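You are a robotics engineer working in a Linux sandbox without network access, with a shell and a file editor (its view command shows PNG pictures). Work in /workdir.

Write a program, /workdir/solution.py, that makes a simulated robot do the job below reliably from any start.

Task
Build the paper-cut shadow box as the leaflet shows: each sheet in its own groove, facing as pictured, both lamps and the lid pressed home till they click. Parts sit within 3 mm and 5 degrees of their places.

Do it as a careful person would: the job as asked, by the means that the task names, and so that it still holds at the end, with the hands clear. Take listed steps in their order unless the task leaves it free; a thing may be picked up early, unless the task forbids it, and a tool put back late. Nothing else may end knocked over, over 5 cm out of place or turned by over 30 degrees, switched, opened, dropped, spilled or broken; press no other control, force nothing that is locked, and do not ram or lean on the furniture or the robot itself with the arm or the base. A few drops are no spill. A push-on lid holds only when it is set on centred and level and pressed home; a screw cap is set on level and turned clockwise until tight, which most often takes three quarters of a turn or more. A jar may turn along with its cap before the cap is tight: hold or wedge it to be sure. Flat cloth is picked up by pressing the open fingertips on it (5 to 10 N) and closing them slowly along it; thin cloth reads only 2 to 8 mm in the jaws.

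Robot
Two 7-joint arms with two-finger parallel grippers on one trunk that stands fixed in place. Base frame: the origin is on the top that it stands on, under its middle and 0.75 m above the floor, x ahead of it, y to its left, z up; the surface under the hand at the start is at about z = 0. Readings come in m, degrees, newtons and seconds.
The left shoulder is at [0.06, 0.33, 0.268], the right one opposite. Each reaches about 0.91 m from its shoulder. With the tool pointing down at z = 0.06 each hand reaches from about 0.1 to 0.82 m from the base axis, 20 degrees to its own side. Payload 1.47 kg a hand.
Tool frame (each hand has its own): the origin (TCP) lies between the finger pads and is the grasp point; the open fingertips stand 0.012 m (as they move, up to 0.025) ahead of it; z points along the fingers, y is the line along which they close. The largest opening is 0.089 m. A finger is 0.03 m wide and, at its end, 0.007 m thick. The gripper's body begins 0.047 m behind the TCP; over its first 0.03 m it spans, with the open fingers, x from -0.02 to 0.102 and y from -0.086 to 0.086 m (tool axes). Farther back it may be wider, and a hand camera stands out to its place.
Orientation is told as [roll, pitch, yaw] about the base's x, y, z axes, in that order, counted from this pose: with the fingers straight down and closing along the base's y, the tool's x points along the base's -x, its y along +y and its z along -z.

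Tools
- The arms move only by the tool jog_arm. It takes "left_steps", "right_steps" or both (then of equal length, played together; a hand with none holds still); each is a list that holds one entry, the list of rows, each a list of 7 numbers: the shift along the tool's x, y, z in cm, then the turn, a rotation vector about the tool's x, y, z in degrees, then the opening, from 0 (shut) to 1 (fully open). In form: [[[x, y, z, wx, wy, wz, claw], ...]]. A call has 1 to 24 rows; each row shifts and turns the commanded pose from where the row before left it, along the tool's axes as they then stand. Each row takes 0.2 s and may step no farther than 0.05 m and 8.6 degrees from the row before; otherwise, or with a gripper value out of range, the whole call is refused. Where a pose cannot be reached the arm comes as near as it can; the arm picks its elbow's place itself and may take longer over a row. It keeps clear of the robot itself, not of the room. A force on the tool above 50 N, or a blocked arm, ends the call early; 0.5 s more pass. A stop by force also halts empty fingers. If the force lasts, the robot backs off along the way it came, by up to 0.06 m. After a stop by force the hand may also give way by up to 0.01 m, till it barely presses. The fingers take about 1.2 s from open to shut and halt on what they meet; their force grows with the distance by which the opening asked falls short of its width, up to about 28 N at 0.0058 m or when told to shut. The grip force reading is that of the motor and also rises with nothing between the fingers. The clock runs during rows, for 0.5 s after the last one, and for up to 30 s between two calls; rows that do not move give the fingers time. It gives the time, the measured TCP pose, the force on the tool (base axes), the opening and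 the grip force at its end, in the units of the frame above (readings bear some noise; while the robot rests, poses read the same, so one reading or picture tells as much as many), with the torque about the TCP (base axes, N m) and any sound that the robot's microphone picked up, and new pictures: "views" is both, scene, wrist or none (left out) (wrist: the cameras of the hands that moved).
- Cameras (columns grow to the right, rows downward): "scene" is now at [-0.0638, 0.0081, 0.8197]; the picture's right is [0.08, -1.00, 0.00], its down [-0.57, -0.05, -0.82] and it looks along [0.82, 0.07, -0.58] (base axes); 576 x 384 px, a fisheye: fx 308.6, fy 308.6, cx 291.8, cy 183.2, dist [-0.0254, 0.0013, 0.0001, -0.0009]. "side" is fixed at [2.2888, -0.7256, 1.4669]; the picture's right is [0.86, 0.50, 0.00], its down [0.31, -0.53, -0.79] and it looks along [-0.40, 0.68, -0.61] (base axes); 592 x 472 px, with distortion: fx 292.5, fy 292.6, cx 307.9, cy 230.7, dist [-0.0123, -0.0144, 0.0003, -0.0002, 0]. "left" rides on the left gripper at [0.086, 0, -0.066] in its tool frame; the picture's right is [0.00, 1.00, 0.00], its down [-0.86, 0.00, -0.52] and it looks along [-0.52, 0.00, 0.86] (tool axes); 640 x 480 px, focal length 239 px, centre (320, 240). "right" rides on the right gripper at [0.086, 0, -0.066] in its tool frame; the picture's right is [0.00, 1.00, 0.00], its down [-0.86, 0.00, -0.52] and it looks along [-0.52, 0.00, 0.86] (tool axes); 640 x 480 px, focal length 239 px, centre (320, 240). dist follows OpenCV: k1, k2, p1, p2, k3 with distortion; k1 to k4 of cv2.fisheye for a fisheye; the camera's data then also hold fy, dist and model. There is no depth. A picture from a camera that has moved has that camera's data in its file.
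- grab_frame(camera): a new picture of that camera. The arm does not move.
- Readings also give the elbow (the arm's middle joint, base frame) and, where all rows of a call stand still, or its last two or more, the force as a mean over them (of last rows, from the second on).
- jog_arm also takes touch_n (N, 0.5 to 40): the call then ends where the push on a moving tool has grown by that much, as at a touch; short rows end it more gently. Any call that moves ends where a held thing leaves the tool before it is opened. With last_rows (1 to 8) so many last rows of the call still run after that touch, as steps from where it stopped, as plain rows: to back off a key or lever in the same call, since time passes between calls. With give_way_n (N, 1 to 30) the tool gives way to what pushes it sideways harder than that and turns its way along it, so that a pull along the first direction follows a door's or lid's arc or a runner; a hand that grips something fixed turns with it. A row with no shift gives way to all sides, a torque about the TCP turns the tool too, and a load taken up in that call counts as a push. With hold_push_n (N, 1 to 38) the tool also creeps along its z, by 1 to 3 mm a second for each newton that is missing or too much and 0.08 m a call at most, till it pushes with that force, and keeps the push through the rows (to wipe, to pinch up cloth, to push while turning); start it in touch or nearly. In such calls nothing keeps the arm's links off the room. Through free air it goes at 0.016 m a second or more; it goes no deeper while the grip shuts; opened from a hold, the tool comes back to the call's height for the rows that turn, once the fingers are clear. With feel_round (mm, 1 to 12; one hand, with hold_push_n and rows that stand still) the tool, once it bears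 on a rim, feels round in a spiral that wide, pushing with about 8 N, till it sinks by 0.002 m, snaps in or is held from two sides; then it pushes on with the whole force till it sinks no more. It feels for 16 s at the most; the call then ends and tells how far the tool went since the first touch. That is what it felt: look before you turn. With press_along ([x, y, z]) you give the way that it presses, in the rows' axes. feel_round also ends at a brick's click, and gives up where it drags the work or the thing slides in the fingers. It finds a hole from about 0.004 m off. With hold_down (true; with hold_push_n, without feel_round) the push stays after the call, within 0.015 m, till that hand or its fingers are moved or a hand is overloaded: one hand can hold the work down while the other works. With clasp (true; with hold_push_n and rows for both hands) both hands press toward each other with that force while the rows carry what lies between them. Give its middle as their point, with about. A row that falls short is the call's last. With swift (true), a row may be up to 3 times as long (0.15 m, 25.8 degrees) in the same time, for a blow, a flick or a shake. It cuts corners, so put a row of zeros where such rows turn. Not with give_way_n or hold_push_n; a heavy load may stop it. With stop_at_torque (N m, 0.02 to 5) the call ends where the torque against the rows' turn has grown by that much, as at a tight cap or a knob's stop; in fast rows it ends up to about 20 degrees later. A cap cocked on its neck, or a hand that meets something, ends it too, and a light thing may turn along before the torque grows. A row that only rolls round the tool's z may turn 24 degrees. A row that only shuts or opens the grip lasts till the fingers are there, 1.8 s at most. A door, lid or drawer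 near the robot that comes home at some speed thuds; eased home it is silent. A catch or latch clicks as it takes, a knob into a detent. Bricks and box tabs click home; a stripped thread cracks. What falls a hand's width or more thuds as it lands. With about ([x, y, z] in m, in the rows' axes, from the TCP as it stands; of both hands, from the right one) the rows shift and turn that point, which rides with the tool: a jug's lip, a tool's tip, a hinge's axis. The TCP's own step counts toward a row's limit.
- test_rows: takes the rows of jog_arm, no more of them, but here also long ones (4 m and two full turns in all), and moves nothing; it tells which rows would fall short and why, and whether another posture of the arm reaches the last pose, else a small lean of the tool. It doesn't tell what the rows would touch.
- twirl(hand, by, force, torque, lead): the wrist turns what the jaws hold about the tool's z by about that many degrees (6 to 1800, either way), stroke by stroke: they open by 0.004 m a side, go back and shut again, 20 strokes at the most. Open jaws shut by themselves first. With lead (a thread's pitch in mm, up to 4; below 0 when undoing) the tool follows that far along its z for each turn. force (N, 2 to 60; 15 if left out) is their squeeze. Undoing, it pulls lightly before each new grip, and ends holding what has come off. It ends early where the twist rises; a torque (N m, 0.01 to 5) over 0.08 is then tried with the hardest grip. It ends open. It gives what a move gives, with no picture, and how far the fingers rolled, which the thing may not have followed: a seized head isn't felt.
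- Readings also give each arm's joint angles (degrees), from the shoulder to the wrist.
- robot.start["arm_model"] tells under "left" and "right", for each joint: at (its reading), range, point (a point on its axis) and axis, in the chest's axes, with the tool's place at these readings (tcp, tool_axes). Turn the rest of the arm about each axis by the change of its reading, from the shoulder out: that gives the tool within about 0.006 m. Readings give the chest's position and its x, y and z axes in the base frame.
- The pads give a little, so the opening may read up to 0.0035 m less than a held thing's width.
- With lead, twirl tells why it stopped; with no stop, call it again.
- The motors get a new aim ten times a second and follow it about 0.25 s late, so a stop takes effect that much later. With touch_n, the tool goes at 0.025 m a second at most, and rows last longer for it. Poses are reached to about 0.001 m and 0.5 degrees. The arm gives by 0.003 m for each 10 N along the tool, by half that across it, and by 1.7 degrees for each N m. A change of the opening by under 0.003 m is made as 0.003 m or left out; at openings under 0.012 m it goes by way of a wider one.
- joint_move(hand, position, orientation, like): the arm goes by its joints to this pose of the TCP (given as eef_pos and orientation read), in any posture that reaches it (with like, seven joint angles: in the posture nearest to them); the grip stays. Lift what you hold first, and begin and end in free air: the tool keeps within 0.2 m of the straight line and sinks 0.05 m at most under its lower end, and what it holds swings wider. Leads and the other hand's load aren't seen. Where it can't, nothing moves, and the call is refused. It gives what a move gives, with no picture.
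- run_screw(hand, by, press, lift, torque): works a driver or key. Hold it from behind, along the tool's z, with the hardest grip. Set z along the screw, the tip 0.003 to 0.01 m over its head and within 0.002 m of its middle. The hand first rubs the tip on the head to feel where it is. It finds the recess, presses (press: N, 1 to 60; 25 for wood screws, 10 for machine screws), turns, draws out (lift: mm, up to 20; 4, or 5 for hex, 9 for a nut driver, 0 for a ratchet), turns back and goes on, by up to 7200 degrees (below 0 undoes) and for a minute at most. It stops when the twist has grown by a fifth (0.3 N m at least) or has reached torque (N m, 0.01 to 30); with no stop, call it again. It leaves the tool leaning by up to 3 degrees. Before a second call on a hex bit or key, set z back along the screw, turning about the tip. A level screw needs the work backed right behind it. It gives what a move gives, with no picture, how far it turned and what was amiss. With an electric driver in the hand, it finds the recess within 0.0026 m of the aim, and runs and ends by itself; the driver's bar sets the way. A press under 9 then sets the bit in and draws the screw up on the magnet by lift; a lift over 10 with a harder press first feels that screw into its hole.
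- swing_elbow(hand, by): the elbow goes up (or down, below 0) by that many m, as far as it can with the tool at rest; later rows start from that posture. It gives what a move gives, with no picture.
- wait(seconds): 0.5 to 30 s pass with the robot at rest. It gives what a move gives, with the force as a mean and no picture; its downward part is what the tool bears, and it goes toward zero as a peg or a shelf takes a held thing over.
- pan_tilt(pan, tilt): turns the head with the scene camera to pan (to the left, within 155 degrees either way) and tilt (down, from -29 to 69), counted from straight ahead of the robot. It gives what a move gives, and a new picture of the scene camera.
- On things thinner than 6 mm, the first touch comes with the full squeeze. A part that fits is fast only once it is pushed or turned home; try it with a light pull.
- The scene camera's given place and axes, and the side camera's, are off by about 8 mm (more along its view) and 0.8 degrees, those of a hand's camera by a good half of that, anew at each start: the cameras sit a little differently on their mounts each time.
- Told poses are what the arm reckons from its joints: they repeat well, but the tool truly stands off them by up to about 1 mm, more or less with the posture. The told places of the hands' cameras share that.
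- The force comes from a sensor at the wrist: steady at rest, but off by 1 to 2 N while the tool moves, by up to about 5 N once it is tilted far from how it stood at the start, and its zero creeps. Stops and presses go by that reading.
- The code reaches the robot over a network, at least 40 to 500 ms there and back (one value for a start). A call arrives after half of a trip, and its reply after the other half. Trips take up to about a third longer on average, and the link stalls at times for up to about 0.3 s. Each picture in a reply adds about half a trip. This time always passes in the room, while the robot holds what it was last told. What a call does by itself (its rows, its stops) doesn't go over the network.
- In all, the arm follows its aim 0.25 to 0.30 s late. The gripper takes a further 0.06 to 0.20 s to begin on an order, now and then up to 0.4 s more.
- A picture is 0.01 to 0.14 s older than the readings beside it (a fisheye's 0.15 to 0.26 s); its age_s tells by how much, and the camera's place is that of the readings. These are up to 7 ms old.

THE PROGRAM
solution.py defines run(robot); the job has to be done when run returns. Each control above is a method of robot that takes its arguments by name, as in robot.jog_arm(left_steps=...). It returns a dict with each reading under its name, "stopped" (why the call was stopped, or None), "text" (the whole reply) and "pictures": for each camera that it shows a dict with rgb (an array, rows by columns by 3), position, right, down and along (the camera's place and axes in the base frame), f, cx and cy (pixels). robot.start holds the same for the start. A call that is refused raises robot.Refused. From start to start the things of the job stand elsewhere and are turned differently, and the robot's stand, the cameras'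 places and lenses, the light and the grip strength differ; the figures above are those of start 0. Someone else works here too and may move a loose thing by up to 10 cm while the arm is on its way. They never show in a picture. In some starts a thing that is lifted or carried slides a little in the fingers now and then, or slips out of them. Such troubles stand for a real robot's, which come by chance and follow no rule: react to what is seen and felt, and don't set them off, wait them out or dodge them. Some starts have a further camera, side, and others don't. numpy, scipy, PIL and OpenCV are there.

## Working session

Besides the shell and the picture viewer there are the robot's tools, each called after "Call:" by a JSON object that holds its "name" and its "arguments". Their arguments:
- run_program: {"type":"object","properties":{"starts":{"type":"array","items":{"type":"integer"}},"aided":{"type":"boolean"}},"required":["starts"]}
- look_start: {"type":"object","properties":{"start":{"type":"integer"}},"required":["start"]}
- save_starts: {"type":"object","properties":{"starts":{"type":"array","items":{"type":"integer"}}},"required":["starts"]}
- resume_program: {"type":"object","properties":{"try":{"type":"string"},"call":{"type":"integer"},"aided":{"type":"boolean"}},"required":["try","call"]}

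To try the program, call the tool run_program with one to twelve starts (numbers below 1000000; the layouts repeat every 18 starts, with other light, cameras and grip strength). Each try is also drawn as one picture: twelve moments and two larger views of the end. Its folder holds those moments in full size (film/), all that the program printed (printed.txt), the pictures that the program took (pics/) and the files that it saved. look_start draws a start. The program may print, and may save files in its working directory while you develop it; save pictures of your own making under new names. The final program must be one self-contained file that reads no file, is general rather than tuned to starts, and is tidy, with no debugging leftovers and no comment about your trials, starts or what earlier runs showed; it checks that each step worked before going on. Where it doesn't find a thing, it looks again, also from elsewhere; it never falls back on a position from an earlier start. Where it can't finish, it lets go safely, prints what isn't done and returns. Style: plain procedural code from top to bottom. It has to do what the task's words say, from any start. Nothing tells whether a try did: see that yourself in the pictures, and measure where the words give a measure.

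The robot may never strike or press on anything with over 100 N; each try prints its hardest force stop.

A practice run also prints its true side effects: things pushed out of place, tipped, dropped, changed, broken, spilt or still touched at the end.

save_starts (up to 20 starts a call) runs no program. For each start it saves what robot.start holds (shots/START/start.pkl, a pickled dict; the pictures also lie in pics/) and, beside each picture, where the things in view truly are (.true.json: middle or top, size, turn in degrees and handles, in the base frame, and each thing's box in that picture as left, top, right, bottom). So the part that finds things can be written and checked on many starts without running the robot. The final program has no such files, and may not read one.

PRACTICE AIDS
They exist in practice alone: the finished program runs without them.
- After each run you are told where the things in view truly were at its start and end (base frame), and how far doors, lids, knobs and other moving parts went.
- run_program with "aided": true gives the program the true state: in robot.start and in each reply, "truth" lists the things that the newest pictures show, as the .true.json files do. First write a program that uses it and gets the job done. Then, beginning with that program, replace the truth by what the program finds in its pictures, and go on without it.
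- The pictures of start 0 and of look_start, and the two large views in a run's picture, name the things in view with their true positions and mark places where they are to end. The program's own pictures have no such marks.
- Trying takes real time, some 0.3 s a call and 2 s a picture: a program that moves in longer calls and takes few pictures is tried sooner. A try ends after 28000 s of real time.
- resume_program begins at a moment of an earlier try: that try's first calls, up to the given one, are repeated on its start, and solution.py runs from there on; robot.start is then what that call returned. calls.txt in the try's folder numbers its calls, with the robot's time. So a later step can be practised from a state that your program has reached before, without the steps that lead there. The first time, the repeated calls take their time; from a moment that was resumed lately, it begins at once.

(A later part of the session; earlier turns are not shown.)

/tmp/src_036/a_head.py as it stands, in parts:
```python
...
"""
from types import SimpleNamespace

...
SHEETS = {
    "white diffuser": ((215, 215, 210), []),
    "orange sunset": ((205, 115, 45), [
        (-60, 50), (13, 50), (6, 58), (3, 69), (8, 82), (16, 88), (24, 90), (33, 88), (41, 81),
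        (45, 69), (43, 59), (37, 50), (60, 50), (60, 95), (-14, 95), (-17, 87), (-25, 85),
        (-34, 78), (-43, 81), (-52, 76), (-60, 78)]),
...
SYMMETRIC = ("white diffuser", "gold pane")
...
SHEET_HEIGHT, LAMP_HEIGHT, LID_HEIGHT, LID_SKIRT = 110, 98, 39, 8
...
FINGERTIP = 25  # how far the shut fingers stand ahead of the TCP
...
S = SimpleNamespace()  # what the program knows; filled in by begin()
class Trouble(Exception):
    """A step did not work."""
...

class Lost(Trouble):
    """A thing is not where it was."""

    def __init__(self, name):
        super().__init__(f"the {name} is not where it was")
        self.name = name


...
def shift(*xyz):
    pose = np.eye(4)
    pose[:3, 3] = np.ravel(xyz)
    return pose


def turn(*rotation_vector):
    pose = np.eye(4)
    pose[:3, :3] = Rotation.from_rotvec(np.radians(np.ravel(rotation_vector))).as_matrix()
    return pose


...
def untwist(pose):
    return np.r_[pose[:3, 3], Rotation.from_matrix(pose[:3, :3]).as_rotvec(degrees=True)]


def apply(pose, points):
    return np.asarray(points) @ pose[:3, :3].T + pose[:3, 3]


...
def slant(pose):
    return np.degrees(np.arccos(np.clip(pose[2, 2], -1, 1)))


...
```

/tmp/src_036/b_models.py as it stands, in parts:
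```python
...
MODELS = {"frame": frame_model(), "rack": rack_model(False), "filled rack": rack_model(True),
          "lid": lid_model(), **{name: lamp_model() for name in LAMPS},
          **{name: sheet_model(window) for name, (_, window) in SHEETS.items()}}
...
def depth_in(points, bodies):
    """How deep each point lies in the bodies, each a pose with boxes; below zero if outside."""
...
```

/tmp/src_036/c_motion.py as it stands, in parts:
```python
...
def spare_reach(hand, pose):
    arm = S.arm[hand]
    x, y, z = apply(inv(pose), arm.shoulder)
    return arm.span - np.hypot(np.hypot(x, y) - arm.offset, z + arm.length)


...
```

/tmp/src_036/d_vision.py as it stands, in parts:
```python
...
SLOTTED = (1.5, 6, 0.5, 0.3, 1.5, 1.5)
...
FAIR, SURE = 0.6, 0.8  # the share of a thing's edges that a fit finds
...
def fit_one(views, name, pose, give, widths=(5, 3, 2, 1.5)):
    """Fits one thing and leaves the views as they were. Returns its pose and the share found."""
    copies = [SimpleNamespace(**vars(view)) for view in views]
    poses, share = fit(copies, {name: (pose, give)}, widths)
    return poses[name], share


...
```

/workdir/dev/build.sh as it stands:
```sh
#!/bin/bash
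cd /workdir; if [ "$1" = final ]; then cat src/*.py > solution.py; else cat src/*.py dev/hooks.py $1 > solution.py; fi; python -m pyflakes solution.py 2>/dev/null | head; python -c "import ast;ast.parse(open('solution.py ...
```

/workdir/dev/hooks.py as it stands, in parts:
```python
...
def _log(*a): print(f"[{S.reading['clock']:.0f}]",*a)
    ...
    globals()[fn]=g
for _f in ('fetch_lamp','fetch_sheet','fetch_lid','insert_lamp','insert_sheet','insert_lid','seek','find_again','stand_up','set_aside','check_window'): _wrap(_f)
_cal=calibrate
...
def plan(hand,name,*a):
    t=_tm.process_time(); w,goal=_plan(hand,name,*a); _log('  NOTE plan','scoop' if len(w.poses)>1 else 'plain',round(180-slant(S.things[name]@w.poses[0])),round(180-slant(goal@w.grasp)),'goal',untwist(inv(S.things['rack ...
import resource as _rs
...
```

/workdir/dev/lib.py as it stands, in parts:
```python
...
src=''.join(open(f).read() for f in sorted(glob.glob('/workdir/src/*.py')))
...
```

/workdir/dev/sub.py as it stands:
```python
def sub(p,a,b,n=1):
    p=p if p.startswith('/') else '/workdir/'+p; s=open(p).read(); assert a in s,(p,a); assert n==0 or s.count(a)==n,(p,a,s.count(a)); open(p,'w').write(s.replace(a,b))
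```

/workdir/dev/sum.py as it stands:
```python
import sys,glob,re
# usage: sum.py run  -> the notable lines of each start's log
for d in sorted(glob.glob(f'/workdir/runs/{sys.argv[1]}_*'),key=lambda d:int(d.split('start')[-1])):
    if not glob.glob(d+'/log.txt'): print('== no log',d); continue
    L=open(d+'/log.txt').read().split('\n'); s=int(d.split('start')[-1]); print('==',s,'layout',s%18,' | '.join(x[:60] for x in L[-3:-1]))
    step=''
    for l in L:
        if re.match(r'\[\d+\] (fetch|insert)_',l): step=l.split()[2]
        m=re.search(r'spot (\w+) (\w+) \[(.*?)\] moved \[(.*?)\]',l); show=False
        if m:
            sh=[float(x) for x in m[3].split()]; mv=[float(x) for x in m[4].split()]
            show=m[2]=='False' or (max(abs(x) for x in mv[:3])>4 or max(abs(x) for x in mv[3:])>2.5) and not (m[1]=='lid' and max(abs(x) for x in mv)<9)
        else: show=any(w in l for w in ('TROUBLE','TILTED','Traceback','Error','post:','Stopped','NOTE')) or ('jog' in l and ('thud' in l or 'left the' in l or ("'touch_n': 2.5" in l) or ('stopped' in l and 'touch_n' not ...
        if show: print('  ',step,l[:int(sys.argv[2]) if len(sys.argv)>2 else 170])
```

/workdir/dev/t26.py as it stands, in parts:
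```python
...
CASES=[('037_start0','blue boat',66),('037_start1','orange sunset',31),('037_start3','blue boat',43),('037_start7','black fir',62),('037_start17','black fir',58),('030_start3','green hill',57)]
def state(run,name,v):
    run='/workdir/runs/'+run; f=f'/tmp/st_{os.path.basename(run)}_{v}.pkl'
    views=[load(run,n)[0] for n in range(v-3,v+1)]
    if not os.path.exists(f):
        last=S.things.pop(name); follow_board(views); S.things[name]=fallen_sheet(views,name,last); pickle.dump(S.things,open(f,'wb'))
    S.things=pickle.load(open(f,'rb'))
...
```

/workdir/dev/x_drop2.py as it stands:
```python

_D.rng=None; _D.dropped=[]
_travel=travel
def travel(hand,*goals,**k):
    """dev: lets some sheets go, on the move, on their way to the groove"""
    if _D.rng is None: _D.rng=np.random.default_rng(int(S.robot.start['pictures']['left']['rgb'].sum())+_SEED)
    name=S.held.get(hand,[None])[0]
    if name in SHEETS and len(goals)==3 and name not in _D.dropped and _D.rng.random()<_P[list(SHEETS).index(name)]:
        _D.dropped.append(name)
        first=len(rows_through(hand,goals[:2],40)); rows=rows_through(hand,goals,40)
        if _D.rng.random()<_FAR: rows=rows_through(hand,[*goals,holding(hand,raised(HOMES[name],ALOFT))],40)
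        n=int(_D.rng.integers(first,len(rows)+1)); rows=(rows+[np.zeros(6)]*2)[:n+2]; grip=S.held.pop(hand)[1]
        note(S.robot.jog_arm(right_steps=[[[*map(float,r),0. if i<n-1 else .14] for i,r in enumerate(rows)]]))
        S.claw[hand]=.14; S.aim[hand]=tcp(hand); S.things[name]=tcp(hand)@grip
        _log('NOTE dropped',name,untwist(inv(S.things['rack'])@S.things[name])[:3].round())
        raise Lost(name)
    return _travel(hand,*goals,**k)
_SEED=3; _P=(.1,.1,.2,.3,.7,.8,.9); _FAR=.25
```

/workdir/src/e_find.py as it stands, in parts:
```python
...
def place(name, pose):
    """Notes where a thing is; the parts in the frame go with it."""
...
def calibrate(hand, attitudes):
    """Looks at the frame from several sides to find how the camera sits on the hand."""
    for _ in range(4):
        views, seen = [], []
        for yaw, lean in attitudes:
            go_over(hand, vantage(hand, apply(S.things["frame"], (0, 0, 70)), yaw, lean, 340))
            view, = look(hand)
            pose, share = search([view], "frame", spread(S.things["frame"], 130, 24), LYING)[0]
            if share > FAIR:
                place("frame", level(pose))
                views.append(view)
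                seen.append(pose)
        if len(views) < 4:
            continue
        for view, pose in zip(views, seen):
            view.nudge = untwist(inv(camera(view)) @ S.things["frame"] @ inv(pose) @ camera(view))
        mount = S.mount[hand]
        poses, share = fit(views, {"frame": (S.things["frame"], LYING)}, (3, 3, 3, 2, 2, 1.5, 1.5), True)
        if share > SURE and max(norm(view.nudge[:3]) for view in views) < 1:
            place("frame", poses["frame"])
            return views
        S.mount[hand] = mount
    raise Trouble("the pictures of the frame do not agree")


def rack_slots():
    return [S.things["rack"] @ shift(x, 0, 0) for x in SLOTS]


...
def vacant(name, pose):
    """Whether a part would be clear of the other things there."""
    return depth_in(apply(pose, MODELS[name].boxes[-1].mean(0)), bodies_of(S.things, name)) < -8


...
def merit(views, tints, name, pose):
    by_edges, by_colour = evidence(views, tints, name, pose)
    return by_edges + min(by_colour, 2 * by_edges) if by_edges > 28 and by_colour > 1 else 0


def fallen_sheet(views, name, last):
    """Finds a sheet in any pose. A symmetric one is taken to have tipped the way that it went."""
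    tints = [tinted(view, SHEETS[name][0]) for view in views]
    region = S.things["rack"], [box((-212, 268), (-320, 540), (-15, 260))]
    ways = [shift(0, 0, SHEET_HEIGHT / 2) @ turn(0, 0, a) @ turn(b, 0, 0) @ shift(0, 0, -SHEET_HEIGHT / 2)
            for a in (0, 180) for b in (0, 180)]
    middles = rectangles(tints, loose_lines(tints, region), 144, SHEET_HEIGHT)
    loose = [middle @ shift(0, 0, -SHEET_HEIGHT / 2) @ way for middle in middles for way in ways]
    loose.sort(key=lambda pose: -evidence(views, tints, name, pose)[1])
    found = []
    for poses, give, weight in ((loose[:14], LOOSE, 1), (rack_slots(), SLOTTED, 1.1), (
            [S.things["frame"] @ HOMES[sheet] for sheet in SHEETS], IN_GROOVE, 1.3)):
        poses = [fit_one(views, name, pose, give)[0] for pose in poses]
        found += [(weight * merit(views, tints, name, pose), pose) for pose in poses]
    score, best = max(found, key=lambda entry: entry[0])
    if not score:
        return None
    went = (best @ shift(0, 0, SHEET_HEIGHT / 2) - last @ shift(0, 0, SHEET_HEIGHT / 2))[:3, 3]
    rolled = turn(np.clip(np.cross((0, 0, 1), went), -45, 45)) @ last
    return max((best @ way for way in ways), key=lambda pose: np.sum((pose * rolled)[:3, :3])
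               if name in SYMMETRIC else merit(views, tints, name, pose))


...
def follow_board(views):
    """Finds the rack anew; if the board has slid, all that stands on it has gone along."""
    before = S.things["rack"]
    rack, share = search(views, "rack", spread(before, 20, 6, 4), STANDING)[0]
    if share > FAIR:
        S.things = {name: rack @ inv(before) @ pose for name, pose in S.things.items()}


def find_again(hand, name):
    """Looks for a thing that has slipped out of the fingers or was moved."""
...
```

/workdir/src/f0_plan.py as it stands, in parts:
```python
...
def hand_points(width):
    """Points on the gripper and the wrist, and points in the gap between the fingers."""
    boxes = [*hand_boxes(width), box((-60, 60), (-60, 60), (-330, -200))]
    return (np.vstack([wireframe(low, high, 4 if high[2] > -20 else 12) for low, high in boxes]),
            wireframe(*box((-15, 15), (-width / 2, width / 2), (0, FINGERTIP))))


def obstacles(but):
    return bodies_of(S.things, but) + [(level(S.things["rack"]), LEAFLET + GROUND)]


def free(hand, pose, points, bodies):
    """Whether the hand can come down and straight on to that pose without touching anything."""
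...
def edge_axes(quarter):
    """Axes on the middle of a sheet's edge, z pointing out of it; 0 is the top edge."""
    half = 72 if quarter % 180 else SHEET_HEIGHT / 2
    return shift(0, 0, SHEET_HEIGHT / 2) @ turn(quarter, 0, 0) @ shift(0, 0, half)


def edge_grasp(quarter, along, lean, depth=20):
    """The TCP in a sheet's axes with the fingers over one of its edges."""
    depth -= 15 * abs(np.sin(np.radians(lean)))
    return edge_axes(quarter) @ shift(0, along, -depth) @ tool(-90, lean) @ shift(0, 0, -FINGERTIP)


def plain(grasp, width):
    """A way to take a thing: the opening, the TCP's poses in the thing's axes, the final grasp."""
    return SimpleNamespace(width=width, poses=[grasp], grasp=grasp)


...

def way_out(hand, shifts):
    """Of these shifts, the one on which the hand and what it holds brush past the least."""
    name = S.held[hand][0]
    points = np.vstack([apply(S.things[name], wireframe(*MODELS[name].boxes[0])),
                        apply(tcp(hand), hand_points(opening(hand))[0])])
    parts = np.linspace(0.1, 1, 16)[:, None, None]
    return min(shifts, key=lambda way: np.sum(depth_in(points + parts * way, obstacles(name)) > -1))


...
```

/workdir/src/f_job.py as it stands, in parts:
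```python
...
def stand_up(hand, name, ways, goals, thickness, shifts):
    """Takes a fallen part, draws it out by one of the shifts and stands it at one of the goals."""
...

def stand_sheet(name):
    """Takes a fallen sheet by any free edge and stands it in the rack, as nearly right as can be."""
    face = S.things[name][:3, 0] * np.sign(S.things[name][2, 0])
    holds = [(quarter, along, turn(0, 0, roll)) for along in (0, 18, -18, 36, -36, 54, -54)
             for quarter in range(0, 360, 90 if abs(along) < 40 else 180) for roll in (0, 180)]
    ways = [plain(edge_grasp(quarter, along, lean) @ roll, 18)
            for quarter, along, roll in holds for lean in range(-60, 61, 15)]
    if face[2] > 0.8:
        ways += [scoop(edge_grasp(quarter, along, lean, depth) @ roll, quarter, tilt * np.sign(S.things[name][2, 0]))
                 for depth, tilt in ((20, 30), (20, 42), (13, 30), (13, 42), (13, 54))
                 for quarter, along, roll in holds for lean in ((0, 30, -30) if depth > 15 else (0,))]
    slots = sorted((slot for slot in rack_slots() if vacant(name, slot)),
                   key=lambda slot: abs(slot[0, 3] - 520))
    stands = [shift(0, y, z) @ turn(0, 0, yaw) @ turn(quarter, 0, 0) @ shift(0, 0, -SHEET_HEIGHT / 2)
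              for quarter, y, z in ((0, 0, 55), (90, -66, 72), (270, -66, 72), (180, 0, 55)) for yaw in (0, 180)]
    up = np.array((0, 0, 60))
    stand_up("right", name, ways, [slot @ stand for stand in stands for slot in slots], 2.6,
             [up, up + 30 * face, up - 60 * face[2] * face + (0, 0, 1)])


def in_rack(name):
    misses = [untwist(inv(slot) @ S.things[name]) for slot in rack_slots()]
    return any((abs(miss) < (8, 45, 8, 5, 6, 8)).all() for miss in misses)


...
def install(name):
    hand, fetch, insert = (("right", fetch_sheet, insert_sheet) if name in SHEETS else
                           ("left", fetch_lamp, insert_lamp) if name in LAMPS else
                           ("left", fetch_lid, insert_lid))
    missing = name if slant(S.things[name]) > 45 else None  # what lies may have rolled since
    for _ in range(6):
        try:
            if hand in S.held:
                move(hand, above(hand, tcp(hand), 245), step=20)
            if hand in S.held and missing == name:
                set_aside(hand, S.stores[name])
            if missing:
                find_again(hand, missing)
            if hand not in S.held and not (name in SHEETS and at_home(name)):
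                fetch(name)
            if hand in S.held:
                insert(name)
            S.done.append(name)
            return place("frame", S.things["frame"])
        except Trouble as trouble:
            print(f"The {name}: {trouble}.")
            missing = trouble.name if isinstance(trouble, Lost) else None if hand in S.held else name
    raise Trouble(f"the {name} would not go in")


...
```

```bash
cd /workdir && python - <<'EOF'
import sys; sys.path.insert(0,'dev')
from sub import sub
sub('src/a_head.py','''class Lost(Trouble):''','''class Wedged(Trouble):
    """The fingers cannot get at a thing where it lies."""


class Lost(Trouble):''',1)
P='src/f0_plan.py'; s=open(P).read()
a=s.index('def plain'); b=s.index('def way_out')
s=s[:a]+'''def plain(grasp, width, risk=0):
    """A way to take a thing: the opening, the TCP's poses in the thing's axes, the final grasp."""
    return SimpleNamespace(width=width, poses=[grasp], grasp=grasp, risk=risk)


def scoop(grasp, quarter, tilt, risk):
    """A way to take a sheet: one finger goes under an edge and tilts it up about the far one."""
    hinge = edge_axes(quarter + 180) @ turn(180, 0, 0)
    lifts = [hinge @ turn(0, tilt * part, 0) @ inv(hinge) for part in np.linspace(0, 1, 5)]
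    edge, up = edge_axes(quarter)[:3, 3], np.sign(tilt) * lifts[-1][:3, 0]
    poses = [shift(apply(lift, edge) - apply(lifts[-1], edge) + over * up) @ lifts[-1] @ grasp
             for lift, over in zip(lifts, (10.5, 10, 8, 5, 0))]
    return SimpleNamespace(width=30, poses=poses, grasp=grasp, risk=risk + 2)


def sheet_ways(name):
    """The ways to take a sheet by its faces. Those that get less of the card count as risky."""
    pose, ways = S.things[name], []
    pad = [(x, 0, FINGERTIP - z) for x in range(-14, 15, 2) for z in range(1, 24, 2)]
    for quarter, depth, lean in product(range(0, 360, 90), (20, 13), range(-60, 61, 15)):
        edge = pose @ edge_axes(quarter)
        lying = abs(edge[2, 0]) > 0.3 and abs(edge[2, 1]) < 0.35 and edge[2, 2] > -0.1
        for along, roll in product(sorted(range(-63, 64, 9), key=abs), (0, 180)):
            grasp = edge_grasp(quarter, along, lean, depth) @ turn(0, 0, roll)
            bite = 4 * np.sum(depth_in(apply(grasp, pad), [(np.eye(4), MODELS[name].boxes)]) > 0)
            if bite < 150:
                continue
            risk = 2 * (bite < 250) + (depth < 20)
            ways.append(plain(grasp, 14, risk))
            if lying and along % 18 == 0 and lean in (0, 30, -30):
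                ways += [scoop(grasp, quarter, tilt * np.sign(pose[2, 0]), risk + tilt // 40 * 2)
                         for tilt in (24, 36, 48)]
    return ways


def plan(hand, name, ways, goals):
    """The safest and most upright free way that serves for the first goal that can be served."""
    source, others = S.things[name], obstacles(name)
    shapes = {width: hand_points(width) for width in {way.width for way in ways}}
    open_ways = []
    for way in ways:
        (points, gap), poses = shapes[way.width], source @ np.array(way.poses)
        if (poses[0, 2, 2] < -0.2 and depth_in(apply(poses[-1], gap), others).max() < -1
                and all(depth_in(apply(pose, points), others).max() < -1 for pose in poses[1:])
                and free(hand, poses[0], points, obstacles(None)) and spare_reach(hand, poses[-1]) > 8):
            open_ways.append(way)
    for goal in goals:
        for way in sorted(open_ways, key=lambda way: way.risk - min(
                slant(source @ way.poses[0]), slant(goal @ way.grasp)) // 10):
            if slant(goal @ way.grasp) > 115 and free(hand, goal @ way.grasp, shapes[way.width][0], others):
                return way, goal
    raise Wedged("the fingers cannot get at it where it lies")


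'''+s[b:]
open(P,'w').write(s)
sub('src/a_head.py','from types import','from itertools import product\nfrom types import',1)
P='src/f_job.py'; s=open(P).read()
a=s.index('def stand_sheet'); b=s.index('def in_rack')
s=s[:a]+'''def free_slots(name):
    return [slot for slot in rack_slots() if vacant(name, slot)]


def stand_sheet(name):
    """Takes a fallen sheet by any free edge and stands it in the rack, as nearly right as can be."""
    slots = sorted(free_slots(name), key=lambda slot: abs(slot[0, 3] - 520))
    stands = [shift(0, y, z) @ turn(0, 0, yaw) @ turn(quarter, 0, 0) @ shift(0, 0, -SHEET_HEIGHT / 2)
              for quarter, y, z in ((0, 0, 55), (90, -66, 72), (270, -66, 72), (180, 0, 55)) for yaw in (0, 180)]
    up, face = np.array((0, 0, 60)), S.things[name][:3, 0] * np.sign(S.things[name][2, 0])
    stand_up("right", name, sheet_ways(name), [slot @ stand for stand in stands for slot in slots], 2.6,
             [up, up + 30 * face, up - 50 * face[2] * face])


def make_room(name):
    """Moves the standing sheet that is nearest to a fallen one to a slot farther from it."""
    def distance(pose):
        return abs(apply(inv(pose) @ S.things[name], (0, 0, SHEET_HEIGHT / 2))[0])

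    standing = [other for other in SHEETS if other != name and in_rack(other)]
    for other in sorted(standing, key=lambda other: distance(S.things[other]))[:2]:
        slots = [slot for slot in free_slots(other) if distance(slot) > distance(S.things[other]) + 30]
        if slots:
            return stand_up("right", other, sheet_ways(other), sorted(slots, key=distance, reverse=True), 2.6,
                            [np.array((0, 0, 60))])
    raise Wedged("the fingers cannot get at it where it lies")


'''+s[b:]
open(P,'w').write(s)
sub(P,'''    for _ in range(4):
        if not in_rack(name):
            stand_sheet(name)
            find_again(hand, name)
    if not in_rack(name):
        raise Trouble("it does not stay upright in the rack")
''','''    for _ in range(6):
        if in_rack(name):
            break
        try:
            stand_sheet(name)
        except Wedged:
            make_room(name)
        find_again(hand, name)
    if not in_rack(name):
        raise Trouble("it does not stay upright in the rack")
''',1)
P='src/e_find.py'
sub(P,'''    if share > FAIR:
        S.things = {name: rack @ inv(before) @ pose for name, pose in S.things.items()}
''','''    if share > FAIR:
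        S.things = {name: rack @ inv(before) @ pose for name, pose in S.things.items()}
    for name in [name for name in SHEETS if name in S.things and name not in S.done]:
        pose, share = fit_one(views, name, S.things[name], SLOTTED)
        if share > FAIR:
            place(name, pose)
''',1)
sub(P,'''"""Finds the rack anew; if the board has slid, all that stands on it has gone along."""''','''"""Finds the rack and its sheets anew. If the board has slid, all on it has gone along."""''',1)
sub(P,'''    return max((best @ way for way in ways), key=lambda pose: np.sum((pose * rolled)[:3, :3])
               if name in SYMMETRIC else merit(views, tints, name, pose))
''','''    return max((best @ way for way in ways), key=lambda pose: (20 + np.sum((pose * rolled)[:3, :3]))
               * (1 if name in SYMMETRIC else merit(views, tints, name, pose)))
''',1)
sub(P,'''"""Finds a sheet in any pose. A symmetric one is taken to have tipped the way that it went."""''','''"""Finds a sheet in any pose. Where its window doesn't tell, it has tipped the way that it went."""''',1)
EOF
cat > dev/t28.py <<'EOF'
from t26 import *
def su(hand,name,ways,goals,th,shifts):
    t=time.process_time(); w,goal=plan(hand,name,ways,goals); src=S.things[name]
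    print('    ',name[:5],'n',len(w.poses),'risk',w.risk,'slants',round(180-slant(src@w.poses[0])),round(180-slant(goal@w.grasp)),'tip',apply(w.grasp,(0,0,25)).round()[1:],'goal',untwist(inv(S.things['rack'])@goal).round(),f'{time.process_time()-t:.0f}s')
    S.things[name]=goal
lib.stand_up=su
os.system('rm -f /tmp/st_*')
for run,name,v in CASES[:5]+[('036_start122','black fir',60),('036_start122','black fir',56),('036_start129','gold pane',52),('037_start14','green hill',42),('037_start14','black fir',76),('031_start10','green hill',49)]:
    state(run,name,v); print(run,name,untwist(inv(S.things['rack'])@S.things[name]).round())
    for _ in range(6):
        if in_rack(name): break
        try:
            try: stand_sheet(name)
            except Wedged: make_room(name)
        except Wedged: print('     wedged'); break
EOF
cd dev && timeout 570 python t28.py
```

```text
037_start0 blue boat [157.  -1.  30.   0. -90.  -0.]
     blue  n 5 risk 5 slants 59 30 tip [-67.   1.] goal [ -90. -121.   72.  -90.    0.    0.] 5s
     blue  n 1 risk 0 slants 45 45 tip [ -9. 101.] goal [-90.   0.   0.   0.   0.  -0.] 10s
037_start1 orange sunset [ 13.  20.  19.  18. -33.   5.]
     orang n 5 risk 2 slants 17 30 tip [54. 98.] goal [ 0. -0.  0.  0.  0. -0.] 2s
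037_start3 blue boat [52. 18. 31.  3. 90. -3.]
     blue  n 5 risk 2 slants 54 0 tip [-52. 109.] goal [   0. -121.   72.  -90.    0.    0.] 6s
     blue  n 1 risk 0 slants 45 45 tip [ -9. 101.] goal [ 0.  0.  0.  0. -0.  0.] 10s
037_start7 black fir [-11.   7.  30.   0.  36.  -0.]
     black n 5 risk 3 slants 0 0 tip [ 0. 97.] goal [-90.   0.  -0.  -0.  -0.  -0.] 4s
037_start17 black fir [ 70.  25.  31.  14.  90. -14.]
     gold  n 1 risk 0 slants 0 0 tip [ 0. 90.] goal [-135.   -0.    0.   -0.   -0.    0.] 8s
     black n 5 risk 2 slants 54 0 tip [-18.  20.] goal [-90.   0. 110. 180.   0.   0.] 8s
     black n 1 risk 0 slants 45 45 tip [9. 9.] goal [-90. -11.  72.  90.   0.   0.] 10s
     black n 1 risk 0 slants 45 45 tip [  0. 101.] goal [-90.   0.  -0.  -0.  -0.   0.] 11s
036_start122 black fir [-23.  -0.  30.  -0.  41.   0.]
     black n 5 risk 3 slants 5 0 tip [ 0. 97.] goal [ 0.  0.  0.  0.  0. -0.] 4s
036_start122 black fir [-48.   0.  27.  -0.  58.  -0.]
     black n 1 risk 0 slants 74 60 tip [-60.  55.] goal [ 0.  0.  0. -0.  0. -0.] 1s
036_start129 gold pane [67. 45. 29. 28. 92. -4.]
     gold  n 5 risk 2 slants 45 30 tip [60. 73.] goal [-45. -11.  72.  90.  -0.  -0.] 6s
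     gold  n 1 risk 0 slants 45 45 tip [  0. 101.] goal [-45.  -0.   0.  -0.   0.  -0.] 11s
037_start14 green hill [-90. -14.  -1.   0.  -0.   0.]
037_start14 black fir [-16.  58.  44. -14.  74. -52.]
     black n 1 risk 0 slants 49 45 tip [  0. 101.] goal [ 0.  0.  0.  0. -0.  0.] 8s
031_start10 green hill [ 28. -12. 130. 156.  -1.   1.]
     green n 1 risk 0 slants 36 30 tip [9. 7.] goal [ -0. -11.  72.  90.   0.   0.] 8s
     green n 1 risk 0 slants 45 45 tip [  0. 101.] goal [-0.  0.  0.  0. -0.  0.] 10s
```

```bash
cd /workdir && python - <<'EOF'
import sys; sys.path.insert(0,'dev')
from sub import sub
sub('src/f0_plan.py','if lying and along % 18 == 0 and lean in (0, 30, -30):','if lying and bite > 330 and along % 18 == 0 and lean in (0, 30, -30):',1)
sub('dev/hooks.py',"'stand_up','set_aside'","'stand_up','make_room','set_aside'",1)
sub('dev/hooks.py',"_log('  NOTE plan',","_log('  NOTE plan',name[:5],w.risk,apply(w.grasp,(0,0,25)).round()[1:],",1)
EOF
dev/build.sh dev/x_drop2.py
```

```text
1750 solution.py
```

Call:
{"name": "run_program", "arguments": {"starts": [0,1,3,7,17,9], "aided": true}}

```text
start 0: the program ran to its end; ended at 675 s after 325 calls; force stops 0; side effects: none; picture: runs/038_start0/film.png
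truly, at the start (base frame, m): grooved frame middle [0.61, 0.051, 0.074], turned 93.0 degrees; gold-edged pane middle [0.659, -0.187, 0.067], turned 93.0 degrees; black fir cutout middle [0.569, -0.192, 0.067], turned 93.0 degrees; blue boat cutout middle [0.749, -0.182, 0.067], turned 93.0 degrees; green hill cutout middle [0.524, -0.195, 0.067], turned 93.0 degrees; purple mountain cutout middle [0.704, -0.184, 0.067], turned 93.0 degrees; orange sunset cutout middle [0.614, -0.19, 0.067], turned 93.0 degrees; white diffuser middle [0.479, -0.197, 0.067], turned 93.0 degrees; battery lamp middle [0.479, 0.233, 0.061], turned 93.0 degrees; battery lamp middle [0.474, 0.323, 0.061], turned 93.0 degrees; oak lid middle [0.614, 0.305, 0.031], turned 162.0 degrees; leaflet middle [0.288, 0.101, 0.133], turned 97.0 degrees
truly, at the end (base frame, m): grooved frame middle [0.61, 0.05, 0.074], turned 93.0 degrees; gold-edged pane middle [0.708, -0.043, 0.081], turned 94.0 degrees; black fir cutout middle [0.621, -0.188, 0.043], turned 93.0 degrees; blue boat cutout middle [0.642, 0.052, 0.079], turned 93.0 degrees; green hill cutout middle [0.629, 0.051, 0.079], turned 93.0 degrees; purple mountain cutout middle [0.617, 0.05, 0.079], turned 93.0 degrees; orange sunset cutout middle [0.603, 0.048, 0.079], turned 93.0 degrees; white diffuser middle [0.591, 0.049, 0.079], turned 93.0 degrees; battery lamp middle [0.568, 0.011, 0.073], turned 93.0 degrees; battery lamp middle [0.564, 0.083, 0.073], turned 93.0 degrees; oak lid middle [0.614, 0.305, 0.031], turned 162.0 degrees; leaflet middle [0.288, 0.101, 0.133], turned 97.0 degrees; tied bouquet middle [0.137, -0.622, 0.221], turned 90.0 degrees
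Not done: black fir, gold pane, lid

start 1: the program ran to its end; ended at 850 s after 429 calls; force stops 0; side effects: cut pane on the floor; picture: runs/038_start1/film.png
truly, at the start (base frame, m): grooved frame middle [0.51, 0.051, 0.074], turned 93.0 degrees; gold-edged pane middle [0.559, -0.187, 0.067], turned 93.0 degrees; black fir cutout middle [0.469, -0.192, 0.067], turned 93.0 degrees; blue boat cutout middle [0.649, -0.182, 0.067], turned 93.0 degrees; green hill cutout middle [0.424, -0.195, 0.067], turned 93.0 degrees; purple mountain cutout middle [0.604, -0.184, 0.067], turned 93.0 degrees; orange sunset cutout middle [0.514, -0.19, 0.067], turned 93.0 degrees; white diffuser middle [0.379, -0.197, 0.067], turned 93.0 degrees; battery lamp middle [0.379, 0.233, 0.061], turned 93.0 degrees; battery lamp middle [0.374, 0.323, 0.061], turned 93.0 degrees; oak lid middle [0.555, 0.278, 0.031], turned -90.0 degrees; leaflet middle [0.187, 0.016, 0.133], turned 94.0 degrees; shadow box board middle [0.5, 0.05, 0.021], turned 93.0 degrees
truly, at the end (base frame, m): grooved frame middle [0.51, 0.05, 0.074], turned 93.0 degrees; gold-edged pane middle [1.002, -0.641, -0.749], turned -45.0 degrees; black fir cutout middle [0.555, 0.053, 0.079], turned 94.0 degrees; blue boat cutout middle [0.543, 0.053, 0.079], turned 93.0 degrees; green hill cutout middle [0.529, 0.053, 0.079], turned 93.0 degrees; purple mountain cutout middle [0.516, 0.051, 0.079], turned 93.0 degrees; orange sunset cutout middle [0.504, 0.051, 0.079], turned 93.0 degrees; white diffuser middle [0.49, 0.05, 0.079], turned 93.0 degrees; battery lamp middle [0.468, 0.012, 0.073], turned 88.0 degrees; battery lamp middle [0.464, 0.084, 0.073], turned 88.0 degrees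; oak lid middle [0.555, 0.278, 0.031], turned -90.0 degrees
Not done: gold pane, lid

start 3: the program ran to its end; ended at 912 s after 453 calls; force stops 0; side effects: none; picture: runs/038_start3/film.png
truly, at the start (base frame, m): grooved frame middle [0.56, 0.051, 0.074], turned 93.0 degrees; gold-edged pane middle [0.609, -0.187, 0.067], turned 93.0 degrees; black fir cutout middle [0.519, -0.192, 0.067], turned 93.0 degrees; blue boat cutout middle [0.699, -0.182, 0.067], turned 93.0 degrees; green hill cutout middle [0.474, -0.195, 0.067], turned 93.0 degrees; purple mountain cutout middle [0.654, -0.184, 0.067], turned 93.0 degrees; orange sunset cutout middle [0.564, -0.19, 0.067], turned 93.0 degrees; white diffuser middle [0.429, -0.197, 0.067], turned 93.0 degrees; battery lamp middle [0.429, 0.233, 0.061], turned 93.0 degrees; battery lamp middle [0.424, 0.323, 0.061], turned 93.0 degrees; oak lid middle [0.596, 0.288, 0.031], turned 93.0 degrees; tied bouquet middle [0.087, -0.622, 0.221], turned 90.0 degrees; glass jar middle [0.103, -0.615, 0.079], turned 90.0 degrees; leaflet middle [0.208, -0.023, 0.133], turned 102.0 degrees; shadow box board middle [0.55, 0.05, 0.021], turned 93.0 degrees; red t-shirt middle [0.581, -0.719, 0.032], its own corners (two of the hem, then the upper outer ends) [[0.66, -0.71, 0.001], [0.589, -0.722, 0.001], [0.526, -0.623, 0.001], [0.64, -0.792, 0.001]], the middle of its top edge [0.496, -0.701, 0.005], 20% lying open
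truly, at the end (base frame, m): grooved frame middle [0.56, 0.051, 0.074], turned 93.0 degrees; gold-edged pane middle [0.619, 0.054, 0.079], turned 93.0 degrees; black fir cutout middle [0.605, 0.054, 0.079], turned 93.0 degrees; blue boat cutout middle [0.592, 0.053, 0.079], turned 93.0 degrees; green hill cutout middle [0.58, 0.051, 0.079], turned 93.0 degrees; purple mountain cutout middle [0.566, 0.05, 0.079], turned 93.0 degrees; orange sunset cutout middle [0.554, 0.05, 0.079], turned 93.0 degrees; white diffuser middle [0.541, 0.049, 0.079], turned 93.0 degrees; oak lid middle [0.561, 0.051, 0.148], turned 93.0 degrees
The shadow box is built.

start 7: the program ran to its end; ended at 851 s after 426 calls; force stops 0; side effects: none; picture: runs/038_start7/film.png
truly, at the start (base frame, m): grooved frame middle [0.61, -0.049, 0.074], turned 93.0 degrees; gold-edged pane middle [0.659, -0.287, 0.067], turned 93.0 degrees; black fir cutout middle [0.569, -0.292, 0.067], turned 93.0 degrees; blue boat cutout middle [0.749, -0.282, 0.067], turned 93.0 degrees; green hill cutout middle [0.524, -0.295, 0.067], turned 93.0 degrees; purple mountain cutout middle [0.704, -0.284, 0.067], turned 93.0 degrees; orange sunset cutout middle [0.614, -0.289, 0.067], turned 93.0 degrees; white diffuser middle [0.479, -0.297, 0.067], turned 93.0 degrees; battery lamp middle [0.479, 0.134, 0.061], turned 93.0 degrees; battery lamp middle [0.474, 0.223, 0.061], turned 93.0 degrees; oak lid middle [0.623, 0.168, 0.031], turned -6.0 degrees; tied bouquet middle [0.137, -0.722, 0.221], turned 90.0 degrees; glass jar middle [0.153, -0.715, 0.079], turned 90.0 degrees; leaflet middle [0.279, -0.051, 0.133], turned 94.0 degrees
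truly, at the end (base frame, m): grooved frame middle [0.61, -0.049, 0.074], turned 93.0 degrees; gold-edged pane middle [0.668, -0.047, 0.079], turned 93.0 degrees; black fir cutout middle [0.655, -0.046, 0.079], turned 93.0 degrees; blue boat cutout middle [0.642, -0.048, 0.079], turned 93.0 degrees; green hill cutout middle [0.629, -0.049, 0.079], turned 93.0 degrees; purple mountain cutout middle [0.616, -0.048, 0.079], turned 93.0 degrees; orange sunset cutout middle [0.603, -0.05, 0.079], turned 93.0 degrees; white diffuser middle [0.59, -0.051, 0.079], turned 93.0 degrees; battery lamp middle [0.564, -0.016, 0.073], turned 93.0 degrees; oak lid middle [0.61, -0.049, 0.148], turned -87.0 degrees; leaflet middle [0.279, -0.051, 0.133], turned 94.0 degrees
The shadow box is built.

start 17: the program ran to its end; ended at 630 s after 276 calls; force stops 0; side effects: none; picture: runs/038_start17/film.png
truly, at the start (base frame, m): grooved frame middle [0.66, 0.001, 0.074], turned 93.0 degrees; gold-edged pane middle [0.709, -0.237, 0.067], turned 93.0 degrees; black fir cutout middle [0.619, -0.242, 0.067], turned 93.0 degrees; blue boat cutout middle [0.799, -0.232, 0.067], turned 93.0 degrees; green hill cutout middle [0.574, -0.245, 0.067], turned 93.0 degrees; purple mountain cutout middle [0.754, -0.234, 0.067], turned 93.0 degrees; orange sunset cutout middle [0.664, -0.24, 0.067], turned 93.0 degrees; white diffuser middle [0.529, -0.247, 0.067], turned 93.0 degrees; battery lamp middle [0.529, 0.183, 0.061], turned 93.0 degrees; battery lamp middle [0.524, 0.273, 0.061], turned 93.0 degrees; oak lid middle [0.687, 0.238, 0.031], turned 127.0 degrees; leaflet middle [0.32, 0.084, 0.133], turned 100.0 degrees; shadow box board middle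 [0.65, 0.0, 0.021], turned 93.0 degrees
truly, at the end (base frame, m): grooved frame middle [0.659, 0.0, 0.074], turned 93.0 degrees; gold-edged pane middle [0.529, -0.247, 0.067], turned 93.0 degrees; black fir cutout middle [0.572, -0.245, 0.067], turned 93.0 degrees; blue boat cutout middle [0.763, -0.218, 0.031], turned 93.0 degrees; green hill cutout middle [0.678, 0.0, 0.079], turned 93.0 degrees; purple mountain cutout middle [0.665, 0.001, 0.079], turned 93.0 degrees; orange sunset cutout middle [0.653, 0.0, 0.079], turned 93.0 degrees; white diffuser middle [0.64, 0.0, 0.079], turned 93.0 degrees; battery lamp middle [0.617, -0.038, 0.073], turned 93.0 degrees; battery lamp middle [0.613, 0.034, 0.073], turned 93.0 degrees; oak lid middle [0.687, 0.237, 0.031], turned 127.0 degrees; leaflet middle [0.32, 0.084, 0.133], turned 100.0 degrees; tied bouquet middle [0.187, -0.672, 0.221], turned 90.0 degrees
Not done: blue boat, black fir, gold pane, lid

start 9: the program ran to its end; ended at 614 s after 332 calls; force stops 0; side effects: none; picture: runs/038_start9/film.png
truly, at the start (base frame, m): grooved frame middle [0.51, 0.051, 0.074], turned 93.0 degrees; gold-edged pane middle [0.559, -0.187, 0.067], turned 93.0 degrees; black fir cutout middle [0.469, -0.192, 0.067], turned 93.0 degrees; blue boat cutout middle [0.649, -0.182, 0.067], turned 93.0 degrees; green hill cutout middle [0.424, -0.195, 0.067], turned 93.0 degrees; purple mountain cutout middle [0.604, -0.184, 0.067], turned 93.0 degrees; orange sunset cutout middle [0.514, -0.19, 0.067], turned 93.0 degrees; white diffuser middle [0.379, -0.197, 0.067], turned 93.0 degrees; battery lamp middle [0.379, 0.233, 0.061], turned 93.0 degrees; battery lamp middle [0.374, 0.323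, 0.061], turned 93.0 degrees; oak lid middle [0.546, 0.288, 0.031], turned 93.0 degrees; leaflet middle [0.178, -0.014, 0.133], turned 86.0 degrees; shadow box board middle [0.5, 0.05, 0.021], turned 93.0 degrees
truly, at the end (base frame, m): grooved frame middle [0.51, 0.05, 0.074], turned 93.0 degrees; gold-edged pane middle [0.568, 0.053, 0.079], turned 93.0 degrees; black fir cutout middle [0.555, 0.053, 0.079], turned 93.0 degrees; blue boat cutout middle [0.542, 0.053, 0.079], turned 93.0 degrees; green hill cutout middle [0.529, 0.052, 0.079], turned 93.0 degrees; purple mountain cutout middle [0.516, 0.05, 0.079], turned 93.0 degrees; orange sunset cutout middle [0.503, 0.049, 0.079], turned 93.0 degrees; white diffuser middle [0.489, 0.05, 0.079], turned 93.0 degrees; battery lamp middle [0.468, 0.012, 0.073], turned 93.0 degrees; battery lamp middle [0.464, 0.084, 0.073], turned 101.0 degrees; oak lid middle [0.51, 0.05, 0.148], turned 93.0 degrees
The shadow box is built.
```

```bash
cd /workdir && cp /tmp/final_036.py solution.py && cat > dev/sum2.sh <<'EOF'
#!/bin/bash
# compact summary of recoveries
python dev/sum.py $1 200 | grep -v "TROUBLE in fetch_sheet\|spot .* True\|swing \|TROUBLE in stand_up : the fingers cannot" | sed -E 's/ in frame axes//; s/ v([0-9]+) .*/ v\1/; s/NOTE //; s/ +/ /g; s/\. / /g; s/\.\]/]/g; s/^ ?[a-z]+ \[/[/' | awk '{k=$0; gsub(/^\[[0-9]+\]|v[0-9]+.*/,"",k); if(!(k in s) || /^==/ || /plan/){print}; s[k]=1; if(/^==/) delete s}' | cut -c1-${2:-110}
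EOF
chmod +x dev/sum2.sh; dev/sum2.sh 038
```

```text
== 0 layout 0 Not done: black fir, gold pane, lid | rss 322 cpu 60 el [394, 471] t 675
[315] found green hill [19 18 18 16 17 -2] v39
[315] plan green 0 [54 94] plain 35 15 goal [-90 0 0 -0 -0 0] 1s
[371] found green hill [-89 3 -2 0 -1 0] v43
[469] dropped black fir [ 54 20 158]
[493] found black fir [-47 1 27 0 58 -0] v60
[493] plan gold 0 [ 0 98] plain 30 30 goal [135 0 0 0 0 0] 7s
[528] dropped gold pane [ 77 204 139]
[528] TROUBLE in set_aside : the gold pane is not where it was
[528] TROUBLE in stand_up : the gold pane is not where it was
[528] TROUBLE in make_room : the gold pane is not where it was
[553] found gold pane [102 128 16 -13 -0 0] v64
[553] plan black 2 [ 0 98] scoop 36 30 goal [-90 0 -0 0 0 0] 2s
[578] TROUBLE in stand_up : the fingers did not get it
[599] found black fir [-48 1 30 0 90 -0] v68
[599] TROUBLE in make_room : the fingers cannot get at it where it lies
 black Stopped: the black fir would not go in.
== 1 layout 1 Not done: gold pane, lid | rss 322 cpu 52 el [415, 439] t 850
[310] dropped blue boat [ 42 20 157]
[332] found blue boat [89 14 -1 -0 3 0] v43
[389] dropped black fir [ 22 14 150]
[412] found black fir [-45 4 -1 0 2 -0] v54
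[467] dropped gold pane [ 68 20 157]
[470] jog l {} [480.4 369.8 330.1] F [-0.1, 0.0, -0.1] T [-0.02, -0.01, 0.0] op 88.7 ['heard: thud, thud']
[539] TROUBLE in find_again : the gold pane is not where it was
[539] not found ([1.002, -0.641, -0.749], 90, 'err', array([-421., 475., 973]))
 gold Stopped: the gold pane would not go in.
== 3 layout 3 The shadow box is built | rss 322 cpu 72 el [449, 354] t 912
[283] dropped green hill [ 28 20 156]
[306] found green hill [26 18 18 16 12 -2] v38
[306] plan green 0 [27 94] plain 12 15 goal [-0 0 0 -0 -0 0] 2s
[362] found green hill [-1 -0 -1 -0 0 -0] v42
[416] dropped blue boat [ 41 20 157]
[438] found blue boat [ 85 19 19 17 -24 3] v51
[438] plan blue 0 [36 94] plain 24 15 goal [-0 -0 0 0 0 0] 4s
[498] found blue boat [-1 0 -1 -0 -2 0] v55
[552] dropped black fir [ 54 166 157]
[575] found black fir [55 82 29 -1 0 2] v64
[575] plan black 0 [ 0 90] plain 1 0 goal [-45 0 -0 -0 0 -0] 6s
[605] TROUBLE in stand_up : it is caught where it lies
[626] found black fir [ 71 118 46 1 -80 73] v68
[626] plan black 0 [ 0 101] plain 49 45 goal [-45 0 0 -0 -0 -0] 4s
[689] found black fir [-45 13 -0 -0 4 0] v72
[742] dropped gold pane [ 67 20 157]
[766] found gold pane [44 22 -2 -0 2 -1] v81
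[834] TROUBLE in insert_lid : the lid is not where it was
[861] found lid [ 50 235 1 0 -0 -3] v92
== 7 layout 7 The shadow box is built | rss 322 cpu 66 el [394, 427] t 851
[335] dropped blue boat [ 43 20 156]
[357] found blue boat [118 7 30 0 -43 -0] v48
[357] plan blue 0 [-60 46] plain 69 60 goal [-90 0 0 0 0 -0] 2s
[416] found blue boat [-89 -1 -0 -0 -2 -0] v52
[471] dropped black fir [ 55 204 158]
[494] found black fir [ 54 -4 126 161 -0 0] v61
[494] plan black 0 [9 9] plain 26 45 goal [-90 -11 72 90 -0 0] 6s
[555] found black fir [-88 -10 71 90 2 -2] v65
[555] plan black 0 [ 0 101] plain 45 45 goal [-90 0 0 0 -0 0] 10s
[623] found black fir [-90 0 -0 0 1 0] v69
[679] dropped gold pane [ 67 240 157]
[702] found gold pane [ 68 187 102 -46 -0 -0] v78
[702] plan gold 0 [-63 55] plain 1 45 goal [-90 -0 0 0 0 0] 5s
[759] found gold pane [-90 -1 -2 0 -0 1] v82
== 9 layout 9 The shadow box is built | rss 322 cpu 26 el [426, 430] t 614
[358] dropped black fir [ 54 19 158]
[382] found black fir [16 19 18 15 17 2] v51
[382] plan black 0 [36 94] plain 16 15 goal [-0 -0 0 0 -0 -0] 3s
[438] found black fir [ 1 1 -1 -0 -0 -0] v55
[492] dropped gold pane [ 67 19 156]
[515] found gold pane [45 1 -0 -0 2 0] v64
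== 17 layout 17 Not done: blue boat, black fir, gold pane, lid | rss 322 cpu 65 el [406, 441] t 630
[354] dropped blue boat [ 42 20 157]
[380] found blue boat [156 17 19 12 -89 -12] v44
[380] plan gold 0 [ 0 90] plain 1 0 goal [-135 0 0 0 -0 -0] 8s
[417] dropped gold pane [-135 -1 45]
[417] TROUBLE in set_aside : the gold pane is not where it was
[417] TROUBLE in stand_up : the gold pane is not where it was
[417] TROUBLE in make_room : the gold pane is not where it was
[440] found gold pane [-135 0 -1 -0 2 0] v48
[440] plan black 0 [ 0 90] plain 0 0 goal [-90 0 0 0 -0 0] 9s
[511] TROUBLE in make_room : the fingers cannot get at it where it lies
 blue Stopped: the blue boat would not go in.
```

```bash
cd /workdir; ls; wc -l src/* solution.py; cmp solution.py /tmp/final_036.py && echo same; ls dev; free -m
```

```text
dev
pics
runs
shots
solution.py
src
start0
view
   136 src/a_head.py
   185 src/b_models.py
   218 src/c_motion.py
   291 src/d_vision.py
   253 src/e_find.py
   125 src/f0_plan.py
   419 src/f_job.py
  1530 solution.py
  3157 total
same
base.py
build.sh
crop.py
fit.py
hooks.py
kin.py
lib.py
m_face.py
m_frame.py
m_lamp.py
m_rest.py
mont.py
o1.py
reach.py
resume.py
show.py
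sub.py
sum.py
sum2.sh
t.py
t1.py
t10.py
t11.py
t12.py
t13.py
t14.py
t15.py
t16.py
t17.py
t18.py
t19.py
t2.py
t20.py
t21.py
t22.py
t23.py
t24.py
t25.py
t26.py
t27.py
t28.py
t3.py
t4.py
t5.py
t6.py
t7.py
t8.py
t9.py
t_fall.py
x_drop.py
x_drop2.py
x_mix.py
x_move.py
x_stop.py
               total        used        free      shared  buff/cache   available
Mem:            3984         320        3696          13         184        3664
Swap:              0           0           0
```

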